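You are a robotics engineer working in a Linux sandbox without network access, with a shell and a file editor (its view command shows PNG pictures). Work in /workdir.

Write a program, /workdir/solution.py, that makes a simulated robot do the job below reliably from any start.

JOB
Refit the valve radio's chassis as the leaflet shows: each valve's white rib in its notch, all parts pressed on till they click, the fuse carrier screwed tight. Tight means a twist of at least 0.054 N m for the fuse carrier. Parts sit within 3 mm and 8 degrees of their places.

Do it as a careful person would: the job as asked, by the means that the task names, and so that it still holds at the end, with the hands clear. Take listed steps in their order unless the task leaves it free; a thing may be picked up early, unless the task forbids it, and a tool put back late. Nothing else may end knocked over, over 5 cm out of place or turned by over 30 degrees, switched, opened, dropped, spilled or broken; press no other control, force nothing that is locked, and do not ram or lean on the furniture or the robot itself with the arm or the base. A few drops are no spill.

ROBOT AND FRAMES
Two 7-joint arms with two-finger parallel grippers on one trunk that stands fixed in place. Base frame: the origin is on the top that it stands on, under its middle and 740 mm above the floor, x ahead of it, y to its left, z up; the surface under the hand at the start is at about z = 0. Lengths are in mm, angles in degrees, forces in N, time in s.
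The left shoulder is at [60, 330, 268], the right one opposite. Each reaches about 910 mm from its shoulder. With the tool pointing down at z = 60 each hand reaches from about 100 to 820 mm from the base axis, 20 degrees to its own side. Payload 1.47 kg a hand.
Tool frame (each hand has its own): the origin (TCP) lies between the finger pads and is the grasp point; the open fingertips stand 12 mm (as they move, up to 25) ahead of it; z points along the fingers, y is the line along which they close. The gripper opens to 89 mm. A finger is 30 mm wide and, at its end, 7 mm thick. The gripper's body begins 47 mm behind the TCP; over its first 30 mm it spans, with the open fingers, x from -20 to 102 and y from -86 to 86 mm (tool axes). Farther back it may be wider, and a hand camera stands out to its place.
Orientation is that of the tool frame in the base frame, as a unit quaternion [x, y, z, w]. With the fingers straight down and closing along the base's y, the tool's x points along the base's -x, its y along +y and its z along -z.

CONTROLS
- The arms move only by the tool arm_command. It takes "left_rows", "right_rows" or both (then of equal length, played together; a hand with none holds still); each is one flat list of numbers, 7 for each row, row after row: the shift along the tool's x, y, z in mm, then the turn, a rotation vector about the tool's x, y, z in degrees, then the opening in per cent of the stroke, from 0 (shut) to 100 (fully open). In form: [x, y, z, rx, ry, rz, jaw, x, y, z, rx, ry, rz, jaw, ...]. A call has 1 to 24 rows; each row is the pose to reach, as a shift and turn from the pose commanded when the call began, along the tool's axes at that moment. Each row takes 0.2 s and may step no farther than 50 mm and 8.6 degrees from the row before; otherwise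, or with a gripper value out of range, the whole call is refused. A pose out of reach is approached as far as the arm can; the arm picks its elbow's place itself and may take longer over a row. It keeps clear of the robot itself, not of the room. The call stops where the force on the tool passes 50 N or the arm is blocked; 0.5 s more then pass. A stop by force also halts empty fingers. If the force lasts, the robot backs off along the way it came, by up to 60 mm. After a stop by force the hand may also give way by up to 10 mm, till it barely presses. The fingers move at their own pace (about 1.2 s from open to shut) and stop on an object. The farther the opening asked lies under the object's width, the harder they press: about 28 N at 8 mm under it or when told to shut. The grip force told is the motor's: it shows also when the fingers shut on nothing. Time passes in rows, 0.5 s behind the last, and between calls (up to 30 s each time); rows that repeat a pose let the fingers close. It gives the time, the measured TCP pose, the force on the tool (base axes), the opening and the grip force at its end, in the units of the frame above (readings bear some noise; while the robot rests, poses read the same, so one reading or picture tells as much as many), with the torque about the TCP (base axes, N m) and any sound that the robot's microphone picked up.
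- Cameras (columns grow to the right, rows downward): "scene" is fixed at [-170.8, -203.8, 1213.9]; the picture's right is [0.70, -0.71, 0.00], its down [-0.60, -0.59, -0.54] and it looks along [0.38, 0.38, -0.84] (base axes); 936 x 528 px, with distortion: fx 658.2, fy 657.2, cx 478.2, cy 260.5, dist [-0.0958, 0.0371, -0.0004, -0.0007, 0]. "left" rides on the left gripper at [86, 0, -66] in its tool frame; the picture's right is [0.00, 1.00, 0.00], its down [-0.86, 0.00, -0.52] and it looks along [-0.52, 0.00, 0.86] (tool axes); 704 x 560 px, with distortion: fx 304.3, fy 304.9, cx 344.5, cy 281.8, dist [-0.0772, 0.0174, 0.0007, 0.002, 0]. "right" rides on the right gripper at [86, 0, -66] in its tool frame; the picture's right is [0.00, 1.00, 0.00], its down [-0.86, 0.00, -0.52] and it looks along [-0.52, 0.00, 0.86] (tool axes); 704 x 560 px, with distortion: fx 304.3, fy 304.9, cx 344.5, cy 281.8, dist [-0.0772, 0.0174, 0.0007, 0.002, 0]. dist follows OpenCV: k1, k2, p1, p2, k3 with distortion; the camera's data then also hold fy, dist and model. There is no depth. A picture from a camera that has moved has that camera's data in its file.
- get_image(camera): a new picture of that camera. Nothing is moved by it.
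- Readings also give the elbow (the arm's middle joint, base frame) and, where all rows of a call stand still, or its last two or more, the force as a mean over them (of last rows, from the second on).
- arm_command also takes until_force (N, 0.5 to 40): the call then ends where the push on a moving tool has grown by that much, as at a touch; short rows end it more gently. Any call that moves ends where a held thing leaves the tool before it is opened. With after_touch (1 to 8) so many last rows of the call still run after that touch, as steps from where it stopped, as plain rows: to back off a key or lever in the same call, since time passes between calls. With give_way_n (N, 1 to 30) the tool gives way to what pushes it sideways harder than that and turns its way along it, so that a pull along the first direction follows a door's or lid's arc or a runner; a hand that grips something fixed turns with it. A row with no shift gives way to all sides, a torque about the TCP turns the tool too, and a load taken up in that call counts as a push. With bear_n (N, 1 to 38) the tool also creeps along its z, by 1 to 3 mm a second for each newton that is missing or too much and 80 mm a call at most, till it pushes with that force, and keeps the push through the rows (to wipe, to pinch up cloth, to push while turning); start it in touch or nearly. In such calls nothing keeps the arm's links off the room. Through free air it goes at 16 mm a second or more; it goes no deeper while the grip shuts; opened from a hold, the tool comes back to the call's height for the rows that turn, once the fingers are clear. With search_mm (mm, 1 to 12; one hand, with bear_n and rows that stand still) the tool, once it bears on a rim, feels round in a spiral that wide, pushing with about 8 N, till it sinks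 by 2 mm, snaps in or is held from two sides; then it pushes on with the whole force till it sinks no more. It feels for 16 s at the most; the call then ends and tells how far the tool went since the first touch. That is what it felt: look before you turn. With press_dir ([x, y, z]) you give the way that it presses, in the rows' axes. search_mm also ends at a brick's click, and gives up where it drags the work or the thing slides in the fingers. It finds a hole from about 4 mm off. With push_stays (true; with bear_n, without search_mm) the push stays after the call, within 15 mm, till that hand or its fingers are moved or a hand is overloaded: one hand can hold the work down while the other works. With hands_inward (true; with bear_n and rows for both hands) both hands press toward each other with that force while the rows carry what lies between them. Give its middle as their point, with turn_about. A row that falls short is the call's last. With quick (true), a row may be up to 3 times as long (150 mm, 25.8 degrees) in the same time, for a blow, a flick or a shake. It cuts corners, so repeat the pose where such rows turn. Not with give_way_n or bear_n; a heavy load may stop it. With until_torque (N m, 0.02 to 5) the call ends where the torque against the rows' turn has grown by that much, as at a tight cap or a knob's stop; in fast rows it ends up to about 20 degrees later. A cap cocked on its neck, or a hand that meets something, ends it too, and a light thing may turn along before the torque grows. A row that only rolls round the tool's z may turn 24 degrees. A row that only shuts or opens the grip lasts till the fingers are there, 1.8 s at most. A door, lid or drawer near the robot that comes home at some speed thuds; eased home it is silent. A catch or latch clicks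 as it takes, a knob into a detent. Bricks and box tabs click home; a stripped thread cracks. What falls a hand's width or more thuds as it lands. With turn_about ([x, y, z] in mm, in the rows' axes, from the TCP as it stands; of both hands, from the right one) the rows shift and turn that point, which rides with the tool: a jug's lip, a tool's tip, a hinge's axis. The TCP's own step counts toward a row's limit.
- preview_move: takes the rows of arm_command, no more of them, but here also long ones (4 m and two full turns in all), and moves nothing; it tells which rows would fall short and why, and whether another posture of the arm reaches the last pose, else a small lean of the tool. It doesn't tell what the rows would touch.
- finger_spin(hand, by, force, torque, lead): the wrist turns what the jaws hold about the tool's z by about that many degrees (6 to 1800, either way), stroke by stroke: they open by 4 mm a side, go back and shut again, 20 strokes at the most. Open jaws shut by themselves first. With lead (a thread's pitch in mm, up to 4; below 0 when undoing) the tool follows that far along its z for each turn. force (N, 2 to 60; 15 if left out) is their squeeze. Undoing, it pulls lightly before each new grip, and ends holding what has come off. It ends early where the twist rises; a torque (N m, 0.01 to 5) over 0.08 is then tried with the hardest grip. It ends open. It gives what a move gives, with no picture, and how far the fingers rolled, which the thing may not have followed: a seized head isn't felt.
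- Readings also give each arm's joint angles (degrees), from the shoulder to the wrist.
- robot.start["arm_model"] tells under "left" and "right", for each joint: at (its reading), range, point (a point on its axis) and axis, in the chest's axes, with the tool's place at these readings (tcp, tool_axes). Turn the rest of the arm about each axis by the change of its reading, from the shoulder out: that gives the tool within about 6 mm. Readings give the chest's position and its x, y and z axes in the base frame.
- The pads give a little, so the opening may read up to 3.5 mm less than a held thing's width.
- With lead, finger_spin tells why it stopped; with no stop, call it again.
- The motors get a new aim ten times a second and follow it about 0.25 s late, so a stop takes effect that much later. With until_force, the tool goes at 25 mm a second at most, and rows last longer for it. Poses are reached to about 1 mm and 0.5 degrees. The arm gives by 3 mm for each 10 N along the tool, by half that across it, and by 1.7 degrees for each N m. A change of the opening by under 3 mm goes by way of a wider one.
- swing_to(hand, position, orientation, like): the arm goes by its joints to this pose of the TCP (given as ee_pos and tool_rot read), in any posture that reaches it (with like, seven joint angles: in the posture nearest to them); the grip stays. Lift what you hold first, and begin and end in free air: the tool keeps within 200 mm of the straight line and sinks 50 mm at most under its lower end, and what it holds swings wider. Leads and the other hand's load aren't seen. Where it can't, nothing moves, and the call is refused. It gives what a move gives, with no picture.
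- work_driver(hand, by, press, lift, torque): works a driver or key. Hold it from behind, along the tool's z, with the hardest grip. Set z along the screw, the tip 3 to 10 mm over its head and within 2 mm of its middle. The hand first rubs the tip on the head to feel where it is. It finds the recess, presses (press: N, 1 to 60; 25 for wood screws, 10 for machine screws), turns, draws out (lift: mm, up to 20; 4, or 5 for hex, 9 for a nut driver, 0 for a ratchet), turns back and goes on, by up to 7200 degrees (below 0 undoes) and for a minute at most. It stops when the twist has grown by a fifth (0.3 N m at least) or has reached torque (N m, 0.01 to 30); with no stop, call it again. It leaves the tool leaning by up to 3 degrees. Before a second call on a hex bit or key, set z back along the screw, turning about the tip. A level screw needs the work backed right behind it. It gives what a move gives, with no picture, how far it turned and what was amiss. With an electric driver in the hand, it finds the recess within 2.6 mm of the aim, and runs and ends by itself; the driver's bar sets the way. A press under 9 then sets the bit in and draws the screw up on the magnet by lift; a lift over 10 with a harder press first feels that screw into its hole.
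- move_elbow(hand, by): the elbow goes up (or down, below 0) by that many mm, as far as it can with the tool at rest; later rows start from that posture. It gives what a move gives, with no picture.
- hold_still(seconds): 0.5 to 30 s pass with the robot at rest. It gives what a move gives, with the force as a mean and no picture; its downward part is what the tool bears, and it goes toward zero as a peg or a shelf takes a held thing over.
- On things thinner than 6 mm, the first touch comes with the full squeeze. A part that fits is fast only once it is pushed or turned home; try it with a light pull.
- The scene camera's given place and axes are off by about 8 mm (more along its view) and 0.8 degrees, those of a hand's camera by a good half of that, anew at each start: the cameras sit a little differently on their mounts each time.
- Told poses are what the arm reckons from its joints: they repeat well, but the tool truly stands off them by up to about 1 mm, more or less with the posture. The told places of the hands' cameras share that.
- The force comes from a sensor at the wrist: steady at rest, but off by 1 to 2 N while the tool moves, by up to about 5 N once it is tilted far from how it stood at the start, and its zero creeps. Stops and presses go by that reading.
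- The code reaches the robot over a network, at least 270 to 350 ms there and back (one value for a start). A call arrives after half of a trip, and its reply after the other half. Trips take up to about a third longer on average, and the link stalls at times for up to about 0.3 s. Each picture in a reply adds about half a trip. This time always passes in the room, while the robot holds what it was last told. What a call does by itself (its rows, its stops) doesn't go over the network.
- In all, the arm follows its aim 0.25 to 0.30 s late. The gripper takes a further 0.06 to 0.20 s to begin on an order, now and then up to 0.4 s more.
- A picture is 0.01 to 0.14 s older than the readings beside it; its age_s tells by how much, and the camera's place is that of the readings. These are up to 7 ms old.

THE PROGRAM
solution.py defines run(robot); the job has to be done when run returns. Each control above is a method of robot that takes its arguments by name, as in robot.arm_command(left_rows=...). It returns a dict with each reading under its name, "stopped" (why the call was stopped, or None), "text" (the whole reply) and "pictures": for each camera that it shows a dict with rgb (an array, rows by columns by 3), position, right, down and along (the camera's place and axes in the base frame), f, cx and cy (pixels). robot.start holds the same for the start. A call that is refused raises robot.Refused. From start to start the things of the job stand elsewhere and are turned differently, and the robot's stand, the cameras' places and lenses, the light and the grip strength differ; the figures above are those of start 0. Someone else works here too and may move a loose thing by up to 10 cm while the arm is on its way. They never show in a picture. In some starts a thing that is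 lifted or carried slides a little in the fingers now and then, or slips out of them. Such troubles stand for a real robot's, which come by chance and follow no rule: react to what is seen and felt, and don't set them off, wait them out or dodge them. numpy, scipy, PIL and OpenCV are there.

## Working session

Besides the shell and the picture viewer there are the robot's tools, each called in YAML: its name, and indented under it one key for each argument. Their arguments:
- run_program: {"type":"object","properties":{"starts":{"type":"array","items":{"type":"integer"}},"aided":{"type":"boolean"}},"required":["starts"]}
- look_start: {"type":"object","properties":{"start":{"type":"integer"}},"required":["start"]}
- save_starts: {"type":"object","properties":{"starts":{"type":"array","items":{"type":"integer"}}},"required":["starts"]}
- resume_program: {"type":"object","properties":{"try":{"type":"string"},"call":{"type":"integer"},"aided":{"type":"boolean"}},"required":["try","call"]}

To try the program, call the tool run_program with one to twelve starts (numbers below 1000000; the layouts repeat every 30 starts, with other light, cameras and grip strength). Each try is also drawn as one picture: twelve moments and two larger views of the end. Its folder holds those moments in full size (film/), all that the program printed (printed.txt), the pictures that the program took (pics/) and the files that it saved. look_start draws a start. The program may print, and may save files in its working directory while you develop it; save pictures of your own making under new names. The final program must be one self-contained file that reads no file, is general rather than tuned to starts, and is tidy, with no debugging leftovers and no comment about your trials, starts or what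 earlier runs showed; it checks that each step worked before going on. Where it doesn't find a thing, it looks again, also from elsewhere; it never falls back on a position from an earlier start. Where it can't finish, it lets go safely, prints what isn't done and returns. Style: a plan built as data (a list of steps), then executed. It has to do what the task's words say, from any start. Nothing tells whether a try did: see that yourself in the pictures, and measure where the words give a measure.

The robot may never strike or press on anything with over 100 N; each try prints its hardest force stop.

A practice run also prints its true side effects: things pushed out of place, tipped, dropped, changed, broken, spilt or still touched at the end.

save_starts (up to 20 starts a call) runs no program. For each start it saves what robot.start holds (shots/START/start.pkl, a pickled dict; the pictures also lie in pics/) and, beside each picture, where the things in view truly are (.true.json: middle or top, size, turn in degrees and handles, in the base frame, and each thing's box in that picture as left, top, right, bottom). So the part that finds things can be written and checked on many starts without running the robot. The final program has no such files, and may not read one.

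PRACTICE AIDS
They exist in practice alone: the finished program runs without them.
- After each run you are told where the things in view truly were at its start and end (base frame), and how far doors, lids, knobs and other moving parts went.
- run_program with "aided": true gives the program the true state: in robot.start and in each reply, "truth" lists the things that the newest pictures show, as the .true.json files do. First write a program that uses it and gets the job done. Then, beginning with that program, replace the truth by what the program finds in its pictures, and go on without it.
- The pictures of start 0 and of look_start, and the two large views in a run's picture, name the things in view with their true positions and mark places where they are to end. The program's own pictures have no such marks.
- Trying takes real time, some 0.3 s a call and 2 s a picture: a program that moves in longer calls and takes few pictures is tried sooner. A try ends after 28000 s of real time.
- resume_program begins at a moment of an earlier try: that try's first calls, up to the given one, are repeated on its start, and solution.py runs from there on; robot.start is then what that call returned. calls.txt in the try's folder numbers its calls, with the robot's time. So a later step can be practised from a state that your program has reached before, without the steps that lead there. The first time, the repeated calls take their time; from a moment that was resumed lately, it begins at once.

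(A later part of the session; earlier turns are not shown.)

run_program:
  starts: [12,13,14,15,16,17,18,19,20,21,22,23]
  aided: true

```text
start 12: the program ran to its end; ended at 133 s after 82 calls; force stops 0; side effects: none; picture: runs/009_start12/film.png
truly, at the start (base frame, mm): radio chassis middle [330.0, 270.0, 48.0], turned -90.0 degrees; red valve middle [316.0, 541.0, 38.0], turned 180.0 degrees; screening can middle [417.0, -28.0, 32.0], turned 118.0 degrees; gold valve middle [494.0, 756.0, 38.0], turned -177.0 degrees; screening can middle [181.0, -32.0, 32.0], turned -41.0 degrees; blue valve middle [66.0, 654.0, 38.0], turned 39.0 degrees; screening can middle [91.0, 0.0, 32.0], turned -176.0 degrees; square filter can middle [455.0, -156.0, 26.0], turned -44.0 degrees; square filter can middle [210.0, 33.0, 26.0], turned 130.0 degrees; black valve middle [127.0, 486.0, 48.0], turned -146.0 degrees; silver valve middle [204.0, 502.0, 46.0], turned -156.0 degrees; orange capacitor middle [477.0, 288.0, 29.0], turned -170.0 degrees; orange capacitor middle [288.0, -89.0, 29.0], turned -102.0 degrees; fuse carrier middle [392.0, 479.0, 14.0], turned 71.0 degrees; white voltage link middle [203.0, -102.0, 12.0], turned 43.0 degrees; green wave coil middle [391.0, 561.0, 18.0], turned 119.0 degrees
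truly, at the end (base frame, mm): radio chassis middle [330.0, 270.0, 48.0], turned -90.0 degrees; red valve middle [316.0, 541.0, 38.0], turned 180.0 degrees; screening can middle [417.0, -28.0, 32.0], turned 118.0 degrees; gold valve middle [494.0, 756.0, 38.0], turned -177.0 degrees; screening can middle [181.0, -32.0, 32.0], turned -41.0 degrees; blue valve middle [66.0, 654.0, 38.0], turned 39.0 degrees; screening can middle [91.0, 0.0, 32.0], turned -176.0 degrees; square filter can middle [455.0, -156.0, 26.0], turned -44.0 degrees; square filter can middle [210.0, 33.0, 26.0], turned 130.0 degrees; black valve middle [127.0, 486.0, 48.0], turned -146.0 degrees; orange capacitor middle [477.0, 288.0, 29.0], turned -170.0 degrees; orange capacitor middle [288.0, -89.0, 29.0], turned -102.0 degrees; fuse carrier middle [392.0, 479.0, 14.0], turned 71.0 degrees; white voltage link middle [203.0, -102.0, 12.0], turned 43.0 degrees; yellow wave coil middle [306.0, 680.0, 18.0], turned -5.0 degrees; purple wave coil middle [186.0, 302.0, 18.0], turned 30.0 degrees
26 views 132.9

start 13: the program ran to its end; ended at 132 s after 80 calls; force stops 0; side effects: none; picture: runs/009_start13/film.png
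truly, at the start (base frame, mm): radio chassis middle [290.0, 100.0, 48.0], turned -90.0 degrees; red valve middle [428.0, 308.0, 38.0], turned -13.0 degrees; screening can middle [340.0, -142.0, 32.0], turned -90.0 degrees; gold valve middle [411.0, 514.0, 38.0], turned 112.0 degrees; screening can middle [206.0, -254.0, 32.0], turned -89.0 degrees; blue valve middle [338.0, 366.0, 38.0], turned 100.0 degrees; screening can middle [478.0, -192.0, 32.0], turned 82.0 degrees; square filter can middle [119.0, 173.0, 26.0], turned -25.0 degrees; square filter can middle [119.0, -200.0, 26.0], turned -87.0 degrees; black valve middle [276.0, 362.0, 48.0], turned 131.0 degrees; orange capacitor middle [435.0, -29.0, 29.0], turned 122.0 degrees; orange capacitor middle [177.0, -196.0, 29.0], turned 4.0 degrees; fuse carrier middle [95.0, 490.0, 14.0], turned 62.0 degrees; white voltage link middle [103.0, 45.0, 12.0], turned 52.0 degrees; yellow wave coil middle [37.0, 167.0, 18.0], turned 52.0 degrees; purple wave coil middle [177.0, 469.0, 18.0], turned 28.0 degrees
truly, at the end (base frame, mm): radio chassis middle [290.0, 100.0, 48.0], turned -90.0 degrees; red valve middle [428.0, 308.0, 38.0], turned -13.0 degrees; screening can middle [340.0, -142.0, 32.0], turned -90.0 degrees; screening can middle [206.0, -254.0, 32.0], turned -89.0 degrees; blue valve middle [338.0, 366.0, 38.0], turned 100.0 degrees; screening can middle [478.0, -192.0, 32.0], turned 82.0 degrees; square filter can middle [119.0, 173.0, 26.0], turned -25.0 degrees; square filter can middle [119.0, -200.0, 26.0], turned -87.0 degrees; black valve middle [276.0, 362.0, 48.0], turned 131.0 degrees; silver valve middle [278.0, 458.0, 46.0], turned 21.0 degrees; orange capacitor middle [435.0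, -29.0, 29.0], turned 122.0 degrees; orange capacitor middle [177.0, -196.0, 29.0], turned 4.0 degrees; fuse carrier middle [95.0, 490.0, 14.0], turned 62.0 degrees; white voltage link middle [103.0, 45.0, 12.0], turned 52.0 degrees; green wave coil middle [431.0, 422.0, 18.0], turned -13.0 degrees; yellow wave coil middle [37.0, 167.0, 18.0], turned 52.0 degrees
26 views 131.5

start 14: the program ran to its end; ended at 114 s after 67 calls; force stops 0; side effects: none; picture: runs/009_start14/film.png
truly, at the start (base frame, mm): radio chassis middle [368.0, 459.0, 48.0], turned 91.0 degrees; red valve middle [317.0, 888.0, 38.0], turned -145.0 degrees; screening can middle [339.0, 122.0, 32.0], turned 12.0 degrees; gold valve middle [419.0, 734.0, 38.0], turned -122.0 degrees; blue valve middle [376.0, 669.0, 38.0], turned -2.0 degrees; square filter can middle [214.0, 358.0, 26.0], turned 179.0 degrees; square filter can middle [237.0, 79.0, 26.0], turned 9.0 degrees; black valve middle [144.0, 540.0, 48.0], turned -121.0 degrees; silver valve middle [51.0, 538.0, 46.0], turned -27.0 degrees; orange capacitor middle [480.0, 95.0, 29.0], turned 145.0 degrees; orange capacitor middle [185.0, 227.0, 29.0], turned 147.0 degrees; fuse carrier middle [145.0, 611.0, 14.0], turned -88.0 degrees; white voltage link middle [351.0, 57.0, 12.0], turned 25.0 degrees; green wave coil middle [175.0, 913.0, 18.0], turned 56.0 degrees; yellow wave coil middle [362.0, 790.0, 18.0], turned 42.0 degrees; purple wave coil middle [228.0, 838.0, 18.0], turned -73.0 degrees
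truly, at the end (base frame, mm): radio chassis middle [368.0, 459.0, 48.0], turned 91.0 degrees; red valve middle [317.0, 888.0, 38.0], turned -145.0 degrees; screening can middle [339.0, 122.0, 32.0], turned 12.0 degrees; gold valve middle [419.0, 734.0, 38.0], turned -122.0 degrees; blue valve middle [376.0, 669.0, 38.0], turned -2.0 degrees; screening can middle [159.0, 34.0, 32.0], turned -12.0 degrees; square filter can middle [214.0, 358.0, 26.0], turned 179.0 degrees; square filter can middle [237.0, 79.0, 26.0], turned 9.0 degrees; black valve middle [144.0, 540.0, 48.0], turned -121.0 degrees; silver valve middle [51.0, 538.0, 46.0], turned -27.0 degrees; orange capacitor middle [480.0, 95.0, 29.0], turned 145.0 degrees; orange capacitor middle [185.0, 227.0, 29.0], turned 147.0 degrees; fuse carrier middle [145.0, 611.0, 14.0], turned -88.0 degrees; white voltage link middle [351.0, 57.0, 12.0], turned 25.0 degrees; green wave coil middle [175.0, 913.0, 18.0], turned 56.0 degrees; yellow wave coil middle [362.0, 790.0, 18.0], turned 42.0 degrees
22 views 113.0

start 15: the program ran to its end; ended at 133 s after 80 calls; force stops 0; side effects: none; picture: runs/009_start15/film.png
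truly, at the start (base frame, mm): radio chassis middle [358.0, 19.0, 48.0], turned 89.0 degrees; red valve middle [119.0, 6.0, 38.0], turned 27.0 degrees; screening can middle [143.0, -76.0, 32.0], turned 166.0 degrees; gold valve middle [334.0, 294.0, 38.0], turned -69.0 degrees; screening can middle [604.0, -206.0, 32.0], turned -172.0 degrees; blue valve middle [225.0, 323.0, 38.0], turned -123.0 degrees; screening can middle [323.0, -273.0, 32.0], turned 57.0 degrees; square filter can middle [519.0, -183.0, 26.0], turned 55.0 degrees; square filter can middle [139.0, -233.0, 26.0], turned 14.0 degrees; black valve middle [285.0, 442.0, 48.0], turned -91.0 degrees; silver valve middle [388.0, 374.0, 46.0], turned -150.0 degrees; orange capacitor middle [555.0, -342.0, 29.0], turned 56.0 degrees; orange capacitor middle [435.0, -208.0, 29.0], turned -95.0 degrees; fuse carrier middle [334.0, 362.0, 14.0], turned -119.0 degrees; white voltage link middle [384.0, -248.0, 12.0], turned 135.0 degrees; green wave coil middle [197.0, -11.0, 18.0], turned 145.0 degrees
truly, at the end (base frame, mm): radio chassis middle [358.0, 19.0, 48.0], turned 89.0 degrees; red valve middle [119.0, 6.0, 38.0], turned 27.0 degrees; screening can middle [143.0, -76.0, 32.0], turned 166.0 degrees; gold valve middle [334.0, 294.0, 38.0], turned -69.0 degrees; screening can middle [604.0, -206.0, 32.0], turned -172.0 degrees; blue valve middle [225.0, 323.0, 38.0], turned -123.0 degrees; screening can middle [323.0, -273.0, 32.0], turned 57.0 degrees; square filter can middle [519.0, -183.0, 26.0], turned 55.0 degrees; square filter can middle [139.0, -233.0, 26.0], turned 14.0 degrees; black valve middle [285.0, 442.0, 48.0], turned -91.0 degrees; silver valve middle [388.0, 374.0,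 46.0], turned -150.0 degrees; orange capacitor middle [555.0, -342.0, 29.0], turned 56.0 degrees; orange capacitor middle [435.0, -208.0, 29.0], turned -95.0 degrees; fuse carrier middle [334.0, 362.0, 14.0], turned -119.0 degrees; white voltage link middle [384.0, -248.0, 12.0], turned 135.0 degrees; green wave coil middle [197.0, -11.0, 18.0], turned 145.0 degrees
26 views 132.3

start 16: the program ran to its end; ended at 130 s after 77 calls; force stops 0; side effects: none; picture: runs/009_start16/film.png
truly, at the start (base frame, mm): radio chassis middle [213.0, 41.0, 48.0], turned -96.0 degrees; red valve middle [428.0, 271.0, 38.0], turned 117.0 degrees; screening can middle [465.0, -124.0, 32.0], turned -97.0 degrees; gold valve middle [291.0, 519.0, 38.0], turned -149.0 degrees; screening can middle [431.0, 38.0, 32.0], turned -4.0 degrees; blue valve middle [268.0, 279.0, 38.0], turned 58.0 degrees; screening can middle [547.0, -231.0, 32.0], turned 148.0 degrees; square filter can middle [286.0, -342.0, 26.0], turned 166.0 degrees; square filter can middle [234.0, -241.0, 26.0], turned -46.0 degrees; black valve middle [430.0, 200.0, 48.0], turned -150.0 degrees; silver valve middle [478.0, 472.0, 46.0], turned 130.0 degrees; orange capacitor middle [376.0, -112.0, 29.0], turned 16.0 degrees; orange capacitor middle [400.0, -197.0, 29.0], turned -42.0 degrees; fuse carrier middle [524.0, 284.0, 14.0], turned -107.0 degrees; white voltage link middle [225.0, -177.0, 12.0], turned -86.0 degrees; green wave coil middle [56.0, 236.0, 18.0], turned -97.0 degrees
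truly, at the end (base frame, mm): radio chassis middle [213.0, 41.0, 48.0], turned -96.0 degrees; red valve middle [428.0, 271.0, 38.0], turned 117.0 degrees; screening can middle [465.0, -124.0, 32.0], turned -97.0 degrees; gold valve middle [291.0, 519.0, 38.0], turned -149.0 degrees; screening can middle [431.0, 38.0, 32.0], turned -4.0 degrees; blue valve middle [268.0, 279.0, 38.0], turned 58.0 degrees; square filter can middle [286.0, -342.0, 26.0], turned 166.0 degrees; square filter can middle [234.0, -241.0, 26.0], turned -46.0 degrees; black valve middle [430.0, 200.0, 48.0], turned -150.0 degrees; silver valve middle [478.0, 472.0, 46.0], turned 130.0 degrees; orange capacitor middle [376.0, -112.0, 29.0], turned 16.0 degrees; orange capacitor middle [400.0, -197.0, 29.0], turned -42.0 degrees; fuse carrier middle [524.0, 284.0, 14.0], turned -107.0 degrees; white voltage link middle [225.0, -177.0, 12.0], turned -86.0 degrees; green wave coil middle [56.0, 236.0, 18.0], turned -97.0 degrees; yellow wave coil middle [192.0, 263.0, 18.0], turned 162.0 degrees
the left arm finds no clear way
the left arm finds no clear way
the left arm finds no clear way
25 views 129.1

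start 17: the program ran to its end; ended at 123 s after 80 calls; force stops 0; side effects: none; picture: runs/009_start17/film.png
truly, at the start (base frame, mm): radio chassis middle [259.0, 40.0, 48.0], turned 178.0 degrees; red valve middle [538.0, 437.0, 38.0], turned 145.0 degrees; screening can middle [559.0, -171.0, 32.0], turned 85.0 degrees; gold valve middle [471.0, 395.0, 38.0], turned 58.0 degrees; screening can middle [337.0, -156.0, 32.0], turned 52.0 degrees; blue valve middle [357.0, 408.0, 38.0], turned 25.0 degrees; screening can middle [115.0, -126.0, 32.0], turned -28.0 degrees; square filter can middle [180.0, -135.0, 26.0], turned 122.0 degrees; square filter can middle [162.0, -260.0, 26.0], turned -175.0 degrees; black valve middle [265.0, 367.0, 48.0], turned -72.0 degrees; silver valve middle [64.0, 221.0, 46.0], turned 154.0 degrees; orange capacitor middle [471.0, -117.0, 29.0], turned 123.0 degrees; orange capacitor middle [477.0, 8.0, 29.0], turned 71.0 degrees; fuse carrier middle [190.0, 588.0, 14.0], turned 88.0 degrees; white voltage link middle [467.0, -189.0, 12.0], turned 156.0 degrees; green wave coil middle [458.0, 262.0, 18.0], turned 79.0 degrees
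truly, at the end (base frame, mm): radio chassis middle [259.0, 40.0, 48.0], turned 178.0 degrees; red valve middle [538.0, 437.0, 38.0], turned 145.0 degrees; screening can middle [559.0, -171.0, 32.0], turned 85.0 degrees; gold valve middle [471.0, 395.0, 38.0], turned 58.0 degrees; screening can middle [337.0, -156.0, 32.0], turned 52.0 degrees; blue valve middle [357.0, 408.0, 38.0], turned 25.0 degrees; screening can middle [115.0, -126.0, 32.0], turned -28.0 degrees; square filter can middle [180.0, -135.0, 26.0], turned 122.0 degrees; square filter can middle [162.0, -260.0, 26.0], turned -175.0 degrees; black valve middle [265.0, 367.0, 48.0], turned -72.0 degrees; silver valve middle [64.0, 221.0, 46.0], turned 154.0 degrees; orange capacitor middle [471.0, -117.0, 29.0], turned 123.0 degrees; orange capacitor middle [477.0, 8.0, 29.0], turned 71.0 degrees; fuse carrier middle [190.0, 588.0, 14.0], turned 88.0 degrees; white voltage link middle [467.0, -189.0, 12.0], turned 156.0 degrees; green wave coil middle [458.0, 262.0, 18.0], turned 79.0 degrees
26 views 122.8

start 18: the program ran to its end; ended at 124 s after 72 calls; force stops 0; side effects: none; picture: runs/009_start18/film.png
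truly, at the start (base frame, mm): radio chassis middle [280.0, 298.0, 48.0], turned -92.0 degrees; red valve middle [332.0, 524.0, 38.0], turned 7.0 degrees; screening can middle [311.0, 62.0, 32.0], turned -11.0 degrees; gold valve middle [90.0, 512.0, 38.0], turned -114.0 degrees; screening can middle [14.0, 156.0, 32.0], turned 34.0 degrees; blue valve middle [380.0, 776.0, 38.0], turned -2.0 degrees; screening can middle [331.0, -39.0, 32.0], turned -4.0 degrees; square filter can middle [409.0, 52.0, 26.0], turned -137.0 degrees; square filter can middle [559.0, 17.0, 26.0], turned 10.0 degrees; black valve middle [207.0, 594.0, 48.0], turned -42.0 degrees; silver valve middle [479.0, 754.0, 46.0], turned -149.0 degrees; orange capacitor middle [236.0, 60.0, 29.0], turned -156.0 degrees; orange capacitor middle [267.0, -92.0, 29.0], turned 33.0 degrees; fuse carrier middle [296.0, 569.0, 14.0], turned 70.0 degrees; white voltage link middle [215.0, -10.0, 12.0], turned 22.0 degrees; green wave coil middle [415.0, 514.0, 18.0], turned 141.0 degrees
truly, at the end (base frame, mm): radio chassis middle [280.0, 298.0, 48.0], turned -92.0 degrees; red valve middle [332.0, 524.0, 38.0], turned 7.0 degrees; screening can middle [311.0, 62.0, 32.0], turned -11.0 degrees; gold valve middle [90.0, 512.0, 38.0], turned -114.0 degrees; screening can middle [14.0, 156.0, 32.0], turned 34.0 degrees; blue valve middle [380.0, 776.0, 38.0], turned -2.0 degrees; screening can middle [331.0, -39.0, 32.0], turned -4.0 degrees; square filter can middle [409.0, 52.0, 26.0], turned -137.0 degrees; square filter can middle [559.0, 17.0, 26.0], turned 10.0 degrees; black valve middle [207.0, 594.0, 48.0], turned -42.0 degrees; silver valve middle [479.0, 754.0, 46.0], turned -149.0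 degrees; orange capacitor middle [236.0, 60.0, 29.0], turned -156.0 degrees; orange capacitor middle [267.0, -92.0, 29.0], turned 33.0 degrees; fuse carrier middle [296.0, 569.0, 14.0], turned 70.0 degrees; white voltage link middle [215.0, -10.0, 12.0], turned 22.0 degrees; green wave coil middle [415.0, 514.0, 18.0], turned 141.0 degrees
23 views 122.9

start 19: the program ran to its end; ended at 146 s after 80 calls; force stops 0; side effects: none; picture: runs/009_start19/film.png
truly, at the start (base frame, mm): radio chassis middle [387.0, 309.0, 48.0], turned 89.0 degrees; red valve middle [287.0, 649.0, 38.0], turned 141.0 degrees; screening can middle [498.0, -4.0, 32.0], turned 28.0 degrees; gold valve middle [283.0, 738.0, 38.0], turned -1.0 degrees; screening can middle [156.0, -53.0, 32.0], turned 109.0 degrees; blue valve middle [201.0, 762.0, 38.0], turned -28.0 degrees; screening can middle [426.0, 3.0, 32.0], turned -174.0 degrees; square filter can middle [222.0, 191.0, 26.0], turned -70.0 degrees; square filter can middle [252.0, 14.0, 26.0], turned 57.0 degrees; black valve middle [174.0, 412.0, 48.0], turned 101.0 degrees; silver valve middle [464.0, 543.0, 46.0], turned -170.0 degrees; orange capacitor middle [580.0, 85.0, 29.0], turned 151.0 degrees; orange capacitor middle [594.0, -27.0, 29.0], turned -149.0 degrees; fuse carrier middle [157.0, 650.0, 14.0], turned -70.0 degrees; white voltage link middle [128.0, 191.0, 12.0], turned 26.0 degrees; green wave coil middle [91.0, 595.0, 18.0], turned 45.0 degrees
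truly, at the end (base frame, mm): radio chassis middle [387.0, 309.0, 48.0], turned 89.0 degrees; red valve middle [287.0, 649.0, 38.0], turned 141.0 degrees; screening can middle [498.0, -4.0, 32.0], turned 28.0 degrees; gold valve middle [283.0, 738.0, 38.0], turned -1.0 degrees; screening can middle [156.0, -53.0, 32.0], turned 109.0 degrees; blue valve middle [201.0, 762.0, 38.0], turned -28.0 degrees; screening can middle [426.0, 3.0, 32.0], turned -174.0 degrees; square filter can middle [222.0, 191.0, 26.0], turned -70.0 degrees; square filter can middle [252.0, 14.0, 26.0], turned 57.0 degrees; black valve middle [174.0, 412.0, 48.0], turned 101.0 degrees; silver valve middle [464.0, 543.0, 46.0], turned -170.0 degrees; orange capacitor middle [580.0, 85.0, 29.0], turned 151.0 degrees; orange capacitor middle [594.0, -27.0, 29.0], turned -149.0 degrees; fuse carrier middle [157.0, 650.0, 14.0], turned -70.0 degrees; white voltage link middle [128.0, 191.0, 12.0], turned 26.0 degrees; green wave coil middle [91.0, 595.0, 18.0], turned 45.0 degrees
25 views 144.8

start 20: the program ran to its end; ended at 128 s after 77 calls; force stops 0; side effects: none; picture: runs/009_start20/film.png
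truly, at the start (base frame, mm): radio chassis middle [340.0, -50.0, 48.0], turned -90.0 degrees; red valve middle [532.0, 323.0, 38.0], turned -119.0 degrees; screening can middle [277.0, -302.0, 32.0], turned -11.0 degrees; gold valve middle [383.0, 264.0, 38.0], turned -174.0 degrees; screening can middle [615.0, -346.0, 32.0], turned -134.0 degrees; blue valve middle [541.0, 236.0, 38.0], turned 46.0 degrees; screening can middle [497.0, -330.0, 32.0], turned -147.0 degrees; square filter can middle [484.0, -459.0, 26.0], turned 124.0 degrees; square filter can middle [479.0, -178.0, 26.0], turned -86.0 degrees; black valve middle [408.0, 202.0, 48.0], turned 26.0 degrees; silver valve middle [404.0, 461.0, 46.0], turned 11.0 degrees; orange capacitor middle [330.0, -386.0, 29.0], turned 123.0 degrees; orange capacitor middle [172.0, -135.0, 29.0], turned -177.0 degrees; fuse carrier middle [339.0, 357.0, 14.0], turned -77.0 degrees; white voltage link middle [200.0, -331.0, 12.0], turned 17.0 degrees; green wave coil middle [349.0, 168.0, 18.0], turned -93.0 degrees
truly, at the end (base frame, mm): radio chassis middle [340.0, -50.0, 48.0], turned -90.0 degrees; red valve middle [532.0, 323.0, 38.0], turned -119.0 degrees; screening can middle [277.0, -302.0, 32.0], turned -11.0 degrees; gold valve middle [383.0, 264.0, 38.0], turned -174.0 degrees; screening can middle [615.0, -346.0, 32.0], turned -134.0 degrees; blue valve middle [541.0, 236.0, 38.0], turned 46.0 degrees; screening can middle [497.0, -330.0, 32.0], turned -147.0 degrees; square filter can middle [484.0, -459.0, 26.0], turned 124.0 degrees; square filter can middle [479.0, -178.0, 26.0], turned -86.0 degrees; black valve middle [408.0, 202.0, 48.0], turned 26.0 degrees; silver valve middle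 [404.0, 461.0, 46.0], turned 11.0 degrees; orange capacitor middle [330.0, -386.0, 29.0], turned 123.0 degrees; orange capacitor middle [172.0, -135.0, 29.0], turned -177.0 degrees; fuse carrier middle [339.0, 357.0, 14.0], turned -77.0 degrees; white voltage link middle [200.0, -331.0, 12.0], turned 17.0 degrees; green wave coil middle [349.0, 168.0, 18.0], turned -93.0 degrees
25 views 127.8

start 21: the program ran to its end; ended at 140 s after 82 calls; force stops 0; side effects: none; picture: runs/009_start21/film.png
truly, at the start (base frame, mm): radio chassis middle [353.0, 149.0, 48.0], turned -95.0 degrees; screening can middle [599.0, -80.0, 32.0], turned -147.0 degrees; gold valve middle [206.0, 368.0, 38.0], turned -98.0 degrees; screening can middle [181.0, -90.0, 32.0], turned -173.0 degrees; blue valve middle [361.0, 470.0, 38.0], turned -24.0 degrees; screening can middle [285.0, -86.0, 32.0], turned 48.0 degrees; square filter can middle [167.0, 19.0, 26.0], turned 36.0 degrees; square filter can middle [137.0, -225.0, 26.0], turned -53.0 degrees; black valve middle [292.0, 635.0, 48.0], turned -76.0 degrees; silver valve middle [404.0, 649.0, 46.0], turned 172.0 degrees; orange capacitor middle [363.0, -121.0, 29.0], turned -116.0 degrees; orange capacitor middle [376.0, -266.0, 29.0], turned 11.0 degrees; fuse carrier middle [248.0, 491.0, 14.0], turned -161.0 degrees; white voltage link middle [84.0, 54.0, 12.0], turned 10.0 degrees; green wave coil middle [118.0, 204.0, 18.0], turned -41.0 degrees; yellow wave coil middle [173.0, 239.0, 18.0], turned 44.0 degrees
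truly, at the end (base frame, mm): radio chassis middle [353.0, 149.0, 48.0], turned -95.0 degrees; screening can middle [599.0, -80.0, 32.0], turned -147.0 degrees; gold valve middle [206.0, 368.0, 38.0], turned -98.0 degrees; screening can middle [181.0, -90.0, 32.0], turned -173.0 degrees; blue valve middle [361.0, 470.0, 38.0], turned -24.0 degrees; screening can middle [285.0, -86.0, 32.0], turned 48.0 degrees; square filter can middle [167.0, 19.0, 26.0], turned 36.0 degrees; square filter can middle [137.0, -225.0, 26.0], turned -53.0 degrees; black valve middle [292.0, 635.0, 48.0], turned -76.0 degrees; silver valve middle [404.0, 649.0, 46.0], turned 172.0 degrees; orange capacitor middle [363.0, -121.0, 29.0], turned -116.0 degrees; orange capacitor middle [376.0, -266.0, 29.0], turned 11.0 degrees; fuse carrier middle [248.0, 491.0, 14.0], turned -161.0 degrees; white voltage link middle [84.0, 54.0, 12.0], turned 10.0 degrees; green wave coil middle [118.0, 204.0, 18.0], turned -41.0 degrees; yellow wave coil middle [173.0, 239.0, 18.0], turned 44.0 degrees
26 views 139.9

start 22: the program ran to its end; ended at 134 s after 81 calls; force stops 0; side effects: none; picture: runs/009_start22/film.png
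truly, at the start (base frame, mm): radio chassis middle [340.0, -50.0, 48.0], turned -90.0 degrees; red valve middle [170.0, 382.0, 38.0], turned -55.0 degrees; screening can middle [94.0, -229.0, 32.0], turned -4.0 degrees; gold valve middle [480.0, 32.0, 38.0], turned -63.0 degrees; screening can middle [166.0, -154.0, 32.0], turned -37.0 degrees; blue valve middle [383.0, 190.0, 38.0], turned -71.0 degrees; screening can middle [225.0, -435.0, 32.0], turned -20.0 degrees; square filter can middle [472.0, -376.0, 26.0], turned 138.0 degrees; square filter can middle [177.0, -269.0, 26.0], turned 1.0 degrees; black valve middle [157.0, 87.0, 48.0], turned 110.0 degrees; silver valve middle [325.0, 213.0, 46.0], turned 159.0 degrees; orange capacitor middle [444.0, -287.0, 29.0], turned -155.0 degrees; orange capacitor middle [315.0, -290.0, 29.0], turned 158.0 degrees; fuse carrier middle [495.0, 263.0, 14.0], turned -13.0 degrees; white voltage link middle [262.0, -262.0, 12.0], turned -38.0 degrees; green wave coil middle [182.0, -72.0, 18.0], turned 54.0 degrees
truly, at the end (base frame, mm): radio chassis middle [340.0, -50.0, 48.0], turned -90.0 degrees; red valve middle [170.0, 382.0, 38.0], turned -55.0 degrees; screening can middle [94.0, -229.0, 32.0], turned -4.0 degrees; gold valve middle [480.0, 32.0, 38.0], turned -63.0 degrees; screening can middle [166.0, -154.0, 32.0], turned -37.0 degrees; blue valve middle [383.0, 190.0, 38.0], turned -71.0 degrees; screening can middle [225.0, -435.0, 32.0], turned -20.0 degrees; square filter can middle [472.0, -376.0, 26.0], turned 138.0 degrees; square filter can middle [177.0, -269.0, 26.0], turned 1.0 degrees; black valve middle [157.0, 87.0, 48.0], turned 110.0 degrees; silver valve middle [325.0, 213.0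, 46.0], turned 159.0 degrees; orange capacitor middle [444.0, -287.0, 29.0], turned -155.0 degrees; orange capacitor middle [315.0, -290.0, 29.0], turned 158.0 degrees; fuse carrier middle [495.0, 263.0, 14.0], turned -13.0 degrees; white voltage link middle [262.0, -262.0, 12.0], turned -38.0 degrees; green wave coil middle [182.0, -72.0, 18.0], turned 54.0 degrees
26 views 133.8

start 23: the program ran to its end; ended at 128 s after 77 calls; force stops 0; side effects: none; picture: runs/009_start23/film.png
truly, at the start (base frame, mm): radio chassis middle [340.0, 250.0, 48.0], turned -90.0 degrees; red valve middle [504.0, 494.0, 38.0], turned 107.0 degrees; screening can middle [87.0, 54.0, 32.0], turned 122.0 degrees; screening can middle [503.0, -24.0, 32.0], turned 174.0 degrees; blue valve middle [291.0, 551.0, 38.0], turned -99.0 degrees; screening can middle [407.0, -135.0, 32.0], turned 85.0 degrees; square filter can middle [190.0, 171.0, 26.0], turned -136.0 degrees; square filter can middle [304.0, -3.0, 26.0], turned 104.0 degrees; black valve middle [171.0, 371.0, 48.0], turned 78.0 degrees; silver valve middle [268.0, 496.0, 46.0], turned 2.0 degrees; orange capacitor middle [590.0, -37.0, 29.0], turned 14.0 degrees; orange capacitor middle [182.0, -30.0, 29.0], turned -166.0 degrees; white voltage link middle [376.0, 32.0, 12.0], turned 47.0 degrees; green wave coil middle [125.0, 202.0, 18.0], turned -156.0 degrees; yellow wave coil middle [507.0, 577.0, 18.0], turned -74.0 degrees; purple wave coil middle [415.0, 524.0, 18.0], turned -26.0 degrees
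truly, at the end (base frame, mm): radio chassis middle [340.0, 250.0, 48.0], turned -90.0 degrees; red valve middle [504.0, 494.0, 38.0], turned 107.0 degrees; screening can middle [87.0, 54.0, 32.0], turned 122.0 degrees; gold valve middle [195.0, 494.0, 38.0], turned 122.0 degrees; screening can middle [503.0, -24.0, 32.0], turned 174.0 degrees; blue valve middle [291.0, 551.0, 38.0], turned -99.0 degrees; screening can middle [407.0, -135.0, 32.0], turned 85.0 degrees; square filter can middle [190.0, 171.0, 26.0], turned -136.0 degrees; square filter can middle [304.0, -3.0, 26.0], turned 104.0 degrees; silver valve middle [268.0, 496.0, 46.0], turned 2.0 degrees; orange capacitor middle [590.0, -37.0, 29.0], turned 14.0 degrees; orange capacitor middle [182.0, -30.0, 29.0], turned -166.0 degrees; fuse carrier middle [106.0, 499.0, 14.0], turned -118.0 degrees; white voltage link middle [376.0, 32.0, 12.0], turned 47.0 degrees; green wave coil middle [125.0, 202.0, 18.0], turned -156.0 degrees; yellow wave coil middle [507.0, 577.0, 18.0], turned -74.0 degrees
25 views 126.8
```

run_program:
  starts: [24,25,26,27,28,29]
  aided: true

```text
start 24: the program ran to its end; ended at 145 s after 80 calls; force stops 0; side effects: none; picture: runs/010_start24/film.png
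truly, at the start (base frame, mm): radio chassis middle [340.0, 55.0, 48.0], turned -91.0 degrees; red valve middle [140.0, 52.0, 38.0], turned -174.0 degrees; screening can middle [156.0, 122.0, 32.0], turned -75.0 degrees; gold valve middle [468.0, 380.0, 38.0], turned -93.0 degrees; screening can middle [406.0, -164.0, 32.0], turned 52.0 degrees; blue valve middle [157.0, 454.0, 38.0], turned -126.0 degrees; screening can middle [410.0, -274.0, 32.0], turned 108.0 degrees; square filter can middle [166.0, -94.0, 26.0], turned -90.0 degrees; square filter can middle [147.0, -35.0, 26.0], turned 22.0 degrees; black valve middle [457.0, 293.0, 48.0], turned -7.0 degrees; silver valve middle [367.0, 363.0, 46.0], turned -143.0 degrees; orange capacitor middle [486.0, -285.0, 29.0], turned -73.0 degrees; orange capacitor middle [219.0, -237.0, 29.0], turned 18.0 degrees; fuse carrier middle [374.0, 296.0, 14.0], turned 58.0 degrees; white voltage link middle [642.0, -194.0, 12.0], turned -159.0 degrees; green wave coil middle [486.0, 180.0, 18.0], turned 141.0 degrees
truly, at the end (base frame, mm): radio chassis middle [340.0, 55.0, 48.0], turned -91.0 degrees; red valve middle [140.0, 52.0, 38.0], turned -174.0 degrees; screening can middle [156.0, 122.0, 32.0], turned -75.0 degrees; gold valve middle [468.0, 380.0, 38.0], turned -93.0 degrees; screening can middle [406.0, -164.0, 32.0], turned 52.0 degrees; blue valve middle [157.0, 454.0, 38.0], turned -126.0 degrees; screening can middle [410.0, -274.0, 32.0], turned 108.0 degrees; square filter can middle [166.0, -94.0, 26.0], turned -90.0 degrees; square filter can middle [147.0, -35.0, 26.0], turned 22.0 degrees; black valve middle [457.0, 293.0, 48.0], turned -7.0 degrees; silver valve middle [367.0, 363.0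, 46.0], turned -143.0 degrees; orange capacitor middle [486.0, -285.0, 29.0], turned -73.0 degrees; orange capacitor middle [219.0, -237.0, 29.0], turned 18.0 degrees; fuse carrier middle [374.0, 296.0, 14.0], turned 58.0 degrees; white voltage link middle [642.0, -194.0, 12.0], turned -159.0 degrees; green wave coil middle [486.0, 180.0, 18.0], turned 141.0 degrees
26 views 143.9

start 25: the program ran to its end; ended at 129 s after 79 calls; force stops 0; side effects: none; picture: runs/010_start25/film.png
truly, at the start (base frame, mm): radio chassis middle [340.0, 250.0, 48.0], turned -90.0 degrees; red valve middle [339.0, 716.0, 38.0], turned -18.0 degrees; screening can middle [311.0, -22.0, 32.0], turned 12.0 degrees; gold valve middle [124.0, 621.0, 38.0], turned -20.0 degrees; screening can middle [114.0, -44.0, 32.0], turned 83.0 degrees; blue valve middle [460.0, 506.0, 38.0], turned 24.0 degrees; screening can middle [249.0, -128.0, 32.0], turned 89.0 degrees; square filter can middle [556.0, -93.0, 26.0], turned -89.0 degrees; square filter can middle [309.0, 34.0, 26.0], turned 78.0 degrees; black valve middle [341.0, 572.0, 48.0], turned 143.0 degrees; silver valve middle [254.0, 732.0, 46.0], turned -175.0 degrees; orange capacitor middle [409.0, 36.0, 29.0], turned -27.0 degrees; orange capacitor middle [371.0, -85.0, 29.0], turned -174.0 degrees; fuse carrier middle [366.0, 463.0, 14.0], turned 25.0 degrees; white voltage link middle [468.0, -3.0, 12.0], turned -159.0 degrees; green wave coil middle [165.0, 248.0, 18.0], turned 70.0 degrees
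truly, at the end (base frame, mm): radio chassis middle [340.0, 250.0, 48.0], turned -90.0 degrees; red valve middle [339.0, 716.0, 38.0], turned -18.0 degrees; screening can middle [311.0, -22.0, 32.0], turned 12.0 degrees; gold valve middle [124.0, 621.0, 38.0], turned -20.0 degrees; screening can middle [114.0, -44.0, 32.0], turned 83.0 degrees; blue valve middle [460.0, 506.0, 38.0], turned 24.0 degrees; screening can middle [249.0, -128.0, 32.0], turned 89.0 degrees; square filter can middle [556.0, -93.0, 26.0], turned -89.0 degrees; square filter can middle [309.0, 34.0, 26.0], turned 78.0 degrees; black valve middle [341.0, 572.0, 48.0], turned 143.0 degrees; silver valve middle [254.0, 732.0, 46.0], turned -175.0 degrees; orange capacitor middle [409.0, 36.0, 29.0], turned -27.0 degrees; orange capacitor middle [371.0, -85.0, 29.0], turned -174.0 degrees; fuse carrier middle [366.0, 463.0, 14.0], turned 25.0 degrees; white voltage link middle [468.0, -3.0, 12.0], turned -159.0 degrees; green wave coil middle [165.0, 248.0, 18.0], turned 70.0 degrees
25 views 128.8

start 26: the program ran to its end; ended at 120 s after 73 calls; force stops 0; side effects: none; picture: runs/010_start26/film.png
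truly, at the start (base frame, mm): radio chassis middle [363.0, 461.0, 48.0], turned -89.0 degrees; red valve middle [229.0, 873.0, 38.0], turned -55.0 degrees; screening can middle [440.0, 94.0, 32.0], turned 174.0 degrees; gold valve middle [274.0, 685.0, 38.0], turned -18.0 degrees; screening can middle [124.0, 128.0, 32.0], turned 126.0 degrees; blue valve middle [565.0, 892.0, 38.0], turned -147.0 degrees; screening can middle [644.0, 146.0, 32.0], turned -105.0 degrees; square filter can middle [278.0, 105.0, 26.0], turned 14.0 degrees; square filter can middle [347.0, 92.0, 26.0], turned -47.0 degrees; black valve middle [435.0, 785.0, 48.0], turned 89.0 degrees; silver valve middle [245.0, 752.0, 46.0], turned -126.0 degrees; orange capacitor middle [260.0, 168.0, 29.0], turned 56.0 degrees; orange capacitor middle [437.0, 205.0, 29.0], turned -98.0 degrees; fuse carrier middle [573.0, 775.0, 14.0], turned 156.0 degrees; white voltage link middle [228.0, 41.0, 12.0], turned 21.0 degrees; green wave coil middle [154.0, 436.0, 18.0], turned -61.0 degrees
truly, at the end (base frame, mm): radio chassis middle [363.0, 461.0, 48.0], turned -89.0 degrees; screening can middle [440.0, 94.0, 32.0], turned 174.0 degrees; gold valve middle [274.0, 685.0, 38.0], turned -18.0 degrees; screening can middle [124.0, 128.0, 32.0], turned 126.0 degrees; blue valve middle [565.0, 892.0, 38.0], turned -147.0 degrees; screening can middle [644.0, 146.0, 32.0], turned -105.0 degrees; square filter can middle [278.0, 105.0, 26.0], turned 14.0 degrees; square filter can middle [347.0, 92.0, 26.0], turned -47.0 degrees; black valve middle [435.0, 785.0, 48.0], turned 89.0 degrees; silver valve middle [245.0, 752.0, 46.0], turned -126.0 degrees; orange capacitor middle [260.0, 168.0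, 29.0], turned 56.0 degrees; orange capacitor middle [437.0, 205.0, 29.0], turned -98.0 degrees; fuse carrier middle [573.0, 775.0, 14.0], turned 156.0 degrees; white voltage link middle [228.0, 41.0, 12.0], turned 21.0 degrees; brown knob middle [289.0, 222.0, 10.0], turned -22.0 degrees; brown knob middle [189.0, 234.0, 10.0], turned 100.0 degrees
23 views 119.3

start 27: the program ran to its end; ended at 136 s after 80 calls; force stops 0; side effects: none; picture: runs/010_start27/film.png
truly, at the start (base frame, mm): radio chassis middle [340.0, 50.0, 48.0], turned -90.0 degrees; red valve middle [180.0, 227.0, 38.0], turned 105.0 degrees; screening can middle [468.0, -252.0, 32.0], turned 66.0 degrees; gold valve middle [413.0, 283.0, 38.0], turned 21.0 degrees; screening can middle [272.0, -354.0, 32.0], turned -1.0 degrees; blue valve middle [294.0, 497.0, 38.0], turned 142.0 degrees; screening can middle [625.0, -361.0, 32.0], turned 157.0 degrees; square filter can middle [148.0, 54.0, 26.0], turned -28.0 degrees; square filter can middle [532.0, -239.0, 26.0], turned -46.0 degrees; black valve middle [129.0, 158.0, 48.0], turned -31.0 degrees; silver valve middle [306.0, 308.0, 46.0], turned -59.0 degrees; orange capacitor middle [252.0, -292.0, 29.0], turned -96.0 degrees; orange capacitor middle [328.0, -254.0, 29.0], turned -177.0 degrees; fuse carrier middle [595.0, 316.0, 14.0], turned 77.0 degrees; white voltage link middle [589.0, -273.0, 12.0], turned 176.0 degrees; green wave coil middle [195.0, 151.0, 18.0], turned -14.0 degrees
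truly, at the end (base frame, mm): radio chassis middle [340.0, 50.0, 48.0], turned -90.0 degrees; red valve middle [180.0, 227.0, 38.0], turned 105.0 degrees; screening can middle [468.0, -252.0, 32.0], turned 66.0 degrees; gold valve middle [413.0, 283.0, 38.0], turned 21.0 degrees; screening can middle [272.0, -354.0, 32.0], turned -1.0 degrees; blue valve middle [294.0, 497.0, 38.0], turned 142.0 degrees; screening can middle [625.0, -361.0, 32.0], turned 157.0 degrees; square filter can middle [148.0, 54.0, 26.0], turned -28.0 degrees; square filter can middle [532.0, -239.0, 26.0], turned -46.0 degrees; black valve middle [129.0, 158.0, 48.0], turned -31.0 degrees; silver valve middle [306.0, 308.0, 46.0], turned -59.0 degrees; orange capacitor middle [252.0, -292.0, 29.0], turned -96.0 degrees; orange capacitor middle [328.0, -254.0, 29.0], turned -177.0 degrees; fuse carrier middle [595.0, 316.0, 14.0], turned 77.0 degrees; white voltage link middle [589.0, -273.0, 12.0], turned 176.0 degrees; green wave coil middle [195.0, 151.0, 18.0], turned -14.0 degrees
26 views 135.0

start 28: the program ran to its end; ended at 131 s after 77 calls; force stops 0; side effects: none; picture: runs/010_start28/film.png
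truly, at the start (base frame, mm): radio chassis middle [347.0, -52.0, 48.0], turned -89.0 degrees; red valve middle [412.0, 189.0, 38.0], turned 139.0 degrees; screening can middle [460.0, -273.0, 32.0], turned -98.0 degrees; gold valve middle [109.0, 55.0, 38.0], turned 25.0 degrees; screening can middle [147.0, -231.0, 32.0], turned -177.0 degrees; blue valve middle [178.0, 335.0, 38.0], turned 87.0 degrees; screening can middle [267.0, -329.0, 32.0], turned -27.0 degrees; square filter can middle [111.0, -29.0, 26.0], turned 111.0 degrees; square filter can middle [320.0, -429.0, 26.0], turned -92.0 degrees; black valve middle [117.0, 169.0, 48.0], turned -70.0 degrees; silver valve middle [450.0, 424.0, 46.0], turned 111.0 degrees; orange capacitor middle [183.0, -350.0, 29.0], turned -88.0 degrees; fuse carrier middle [202.0, 286.0, 14.0], turned 156.0 degrees; white voltage link middle [325.0, -334.0, 12.0], turned -119.0 degrees; green wave coil middle [554.0, 293.0, 18.0], turned 42.0 degrees; yellow wave coil middle [338.0, 204.0, 18.0], turned 23.0 degrees
truly, at the end (base frame, mm): radio chassis middle [347.0, -52.0, 48.0], turned -89.0 degrees; red valve middle [412.0, 189.0, 38.0], turned 139.0 degrees; screening can middle [460.0, -273.0, 32.0], turned -98.0 degrees; gold valve middle [109.0, 55.0, 38.0], turned 25.0 degrees; screening can middle [147.0, -231.0, 32.0], turned -177.0 degrees; screening can middle [267.0, -329.0, 32.0], turned -27.0 degrees; square filter can middle [111.0, -29.0, 26.0], turned 111.0 degrees; square filter can middle [320.0, -429.0, 26.0], turned -92.0 degrees; black valve middle [117.0, 169.0, 48.0], turned -70.0 degrees; silver valve middle [450.0, 424.0, 46.0], turned 111.0 degrees; orange capacitor middle [155.0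, -401.0, 29.0], turned -5.0 degrees; orange capacitor middle [183.0, -350.0, 29.0], turned -88.0 degrees; fuse carrier middle [202.0, 286.0, 14.0], turned 156.0 degrees; white voltage link middle [325.0, -334.0, 12.0], turned -119.0 degrees; green wave coil middle [554.0, 293.0, 18.0], turned 42.0 degrees; yellow wave coil middle [338.0, 204.0, 18.0], turned 23.0 degrees
the left arm finds no clear way
the left arm finds no clear way
the left arm finds no clear way
25 views 130.4

start 29: the program ran to its end; ended at 131 s after 79 calls; force stops 0; side effects: none; picture: runs/010_start29/film.png
truly, at the start (base frame, mm): radio chassis middle [353.0, 5.0, 48.0], turned -93.0 degrees; red valve middle [495.0, 237.0, 38.0], turned -167.0 degrees; screening can middle [163.0, -78.0, 32.0], turned 79.0 degrees; gold valve middle [355.0, 261.0, 38.0], turned 73.0 degrees; screening can middle [561.0, -328.0, 32.0], turned 121.0 degrees; blue valve middle [534.0, 446.0, 38.0], turned 104.0 degrees; screening can middle [331.0, -405.0, 32.0], turned 60.0 degrees; square filter can middle [299.0, -303.0, 26.0], turned 142.0 degrees; square filter can middle [419.0, -263.0, 26.0], turned 1.0 degrees; black valve middle [298.0, 256.0, 48.0], turned -5.0 degrees; silver valve middle [322.0, 453.0, 46.0], turned 67.0 degrees; orange capacitor middle [473.0, -272.0, 29.0], turned -26.0 degrees; orange capacitor middle [197.0, -217.0, 29.0], turned 135.0 degrees; fuse carrier middle [339.0, 327.0, 14.0], turned -8.0 degrees; white voltage link middle [355.0, -296.0, 12.0], turned 174.0 degrees; green wave coil middle [576.0, 271.0, 18.0], turned -74.0 degrees
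truly, at the end (base frame, mm): radio chassis middle [353.0, 5.0, 48.0], turned -93.0 degrees; red valve middle [495.0, 237.0, 38.0], turned -167.0 degrees; screening can middle [163.0, -78.0, 32.0], turned 79.0 degrees; gold valve middle [355.0, 261.0, 38.0], turned 73.0 degrees; screening can middle [561.0, -328.0, 32.0], turned 121.0 degrees; blue valve middle [534.0, 446.0, 38.0], turned 104.0 degrees; screening can middle [331.0, -405.0, 32.0], turned 60.0 degrees; square filter can middle [299.0, -303.0, 26.0], turned 142.0 degrees; square filter can middle [419.0, -263.0, 26.0], turned 1.0 degrees; black valve middle [298.0, 256.0, 48.0], turned -5.0 degrees; silver valve middle [322.0, 453.0, 46.0], turned 67.0 degrees; orange capacitor middle [473.0, -272.0, 29.0], turned -26.0 degrees; orange capacitor middle [197.0, -217.0, 29.0], turned 135.0 degrees; fuse carrier middle [339.0, 327.0, 14.0], turned -8.0 degrees; white voltage link middle [355.0, -296.0, 12.0], turned 174.0 degrees; green wave coil middle [576.0, 271.0, 18.0], turned -74.0 degrees
the left arm finds no clear way
the left arm finds no clear way
the left arm finds no clear way
25 views 130.0
```

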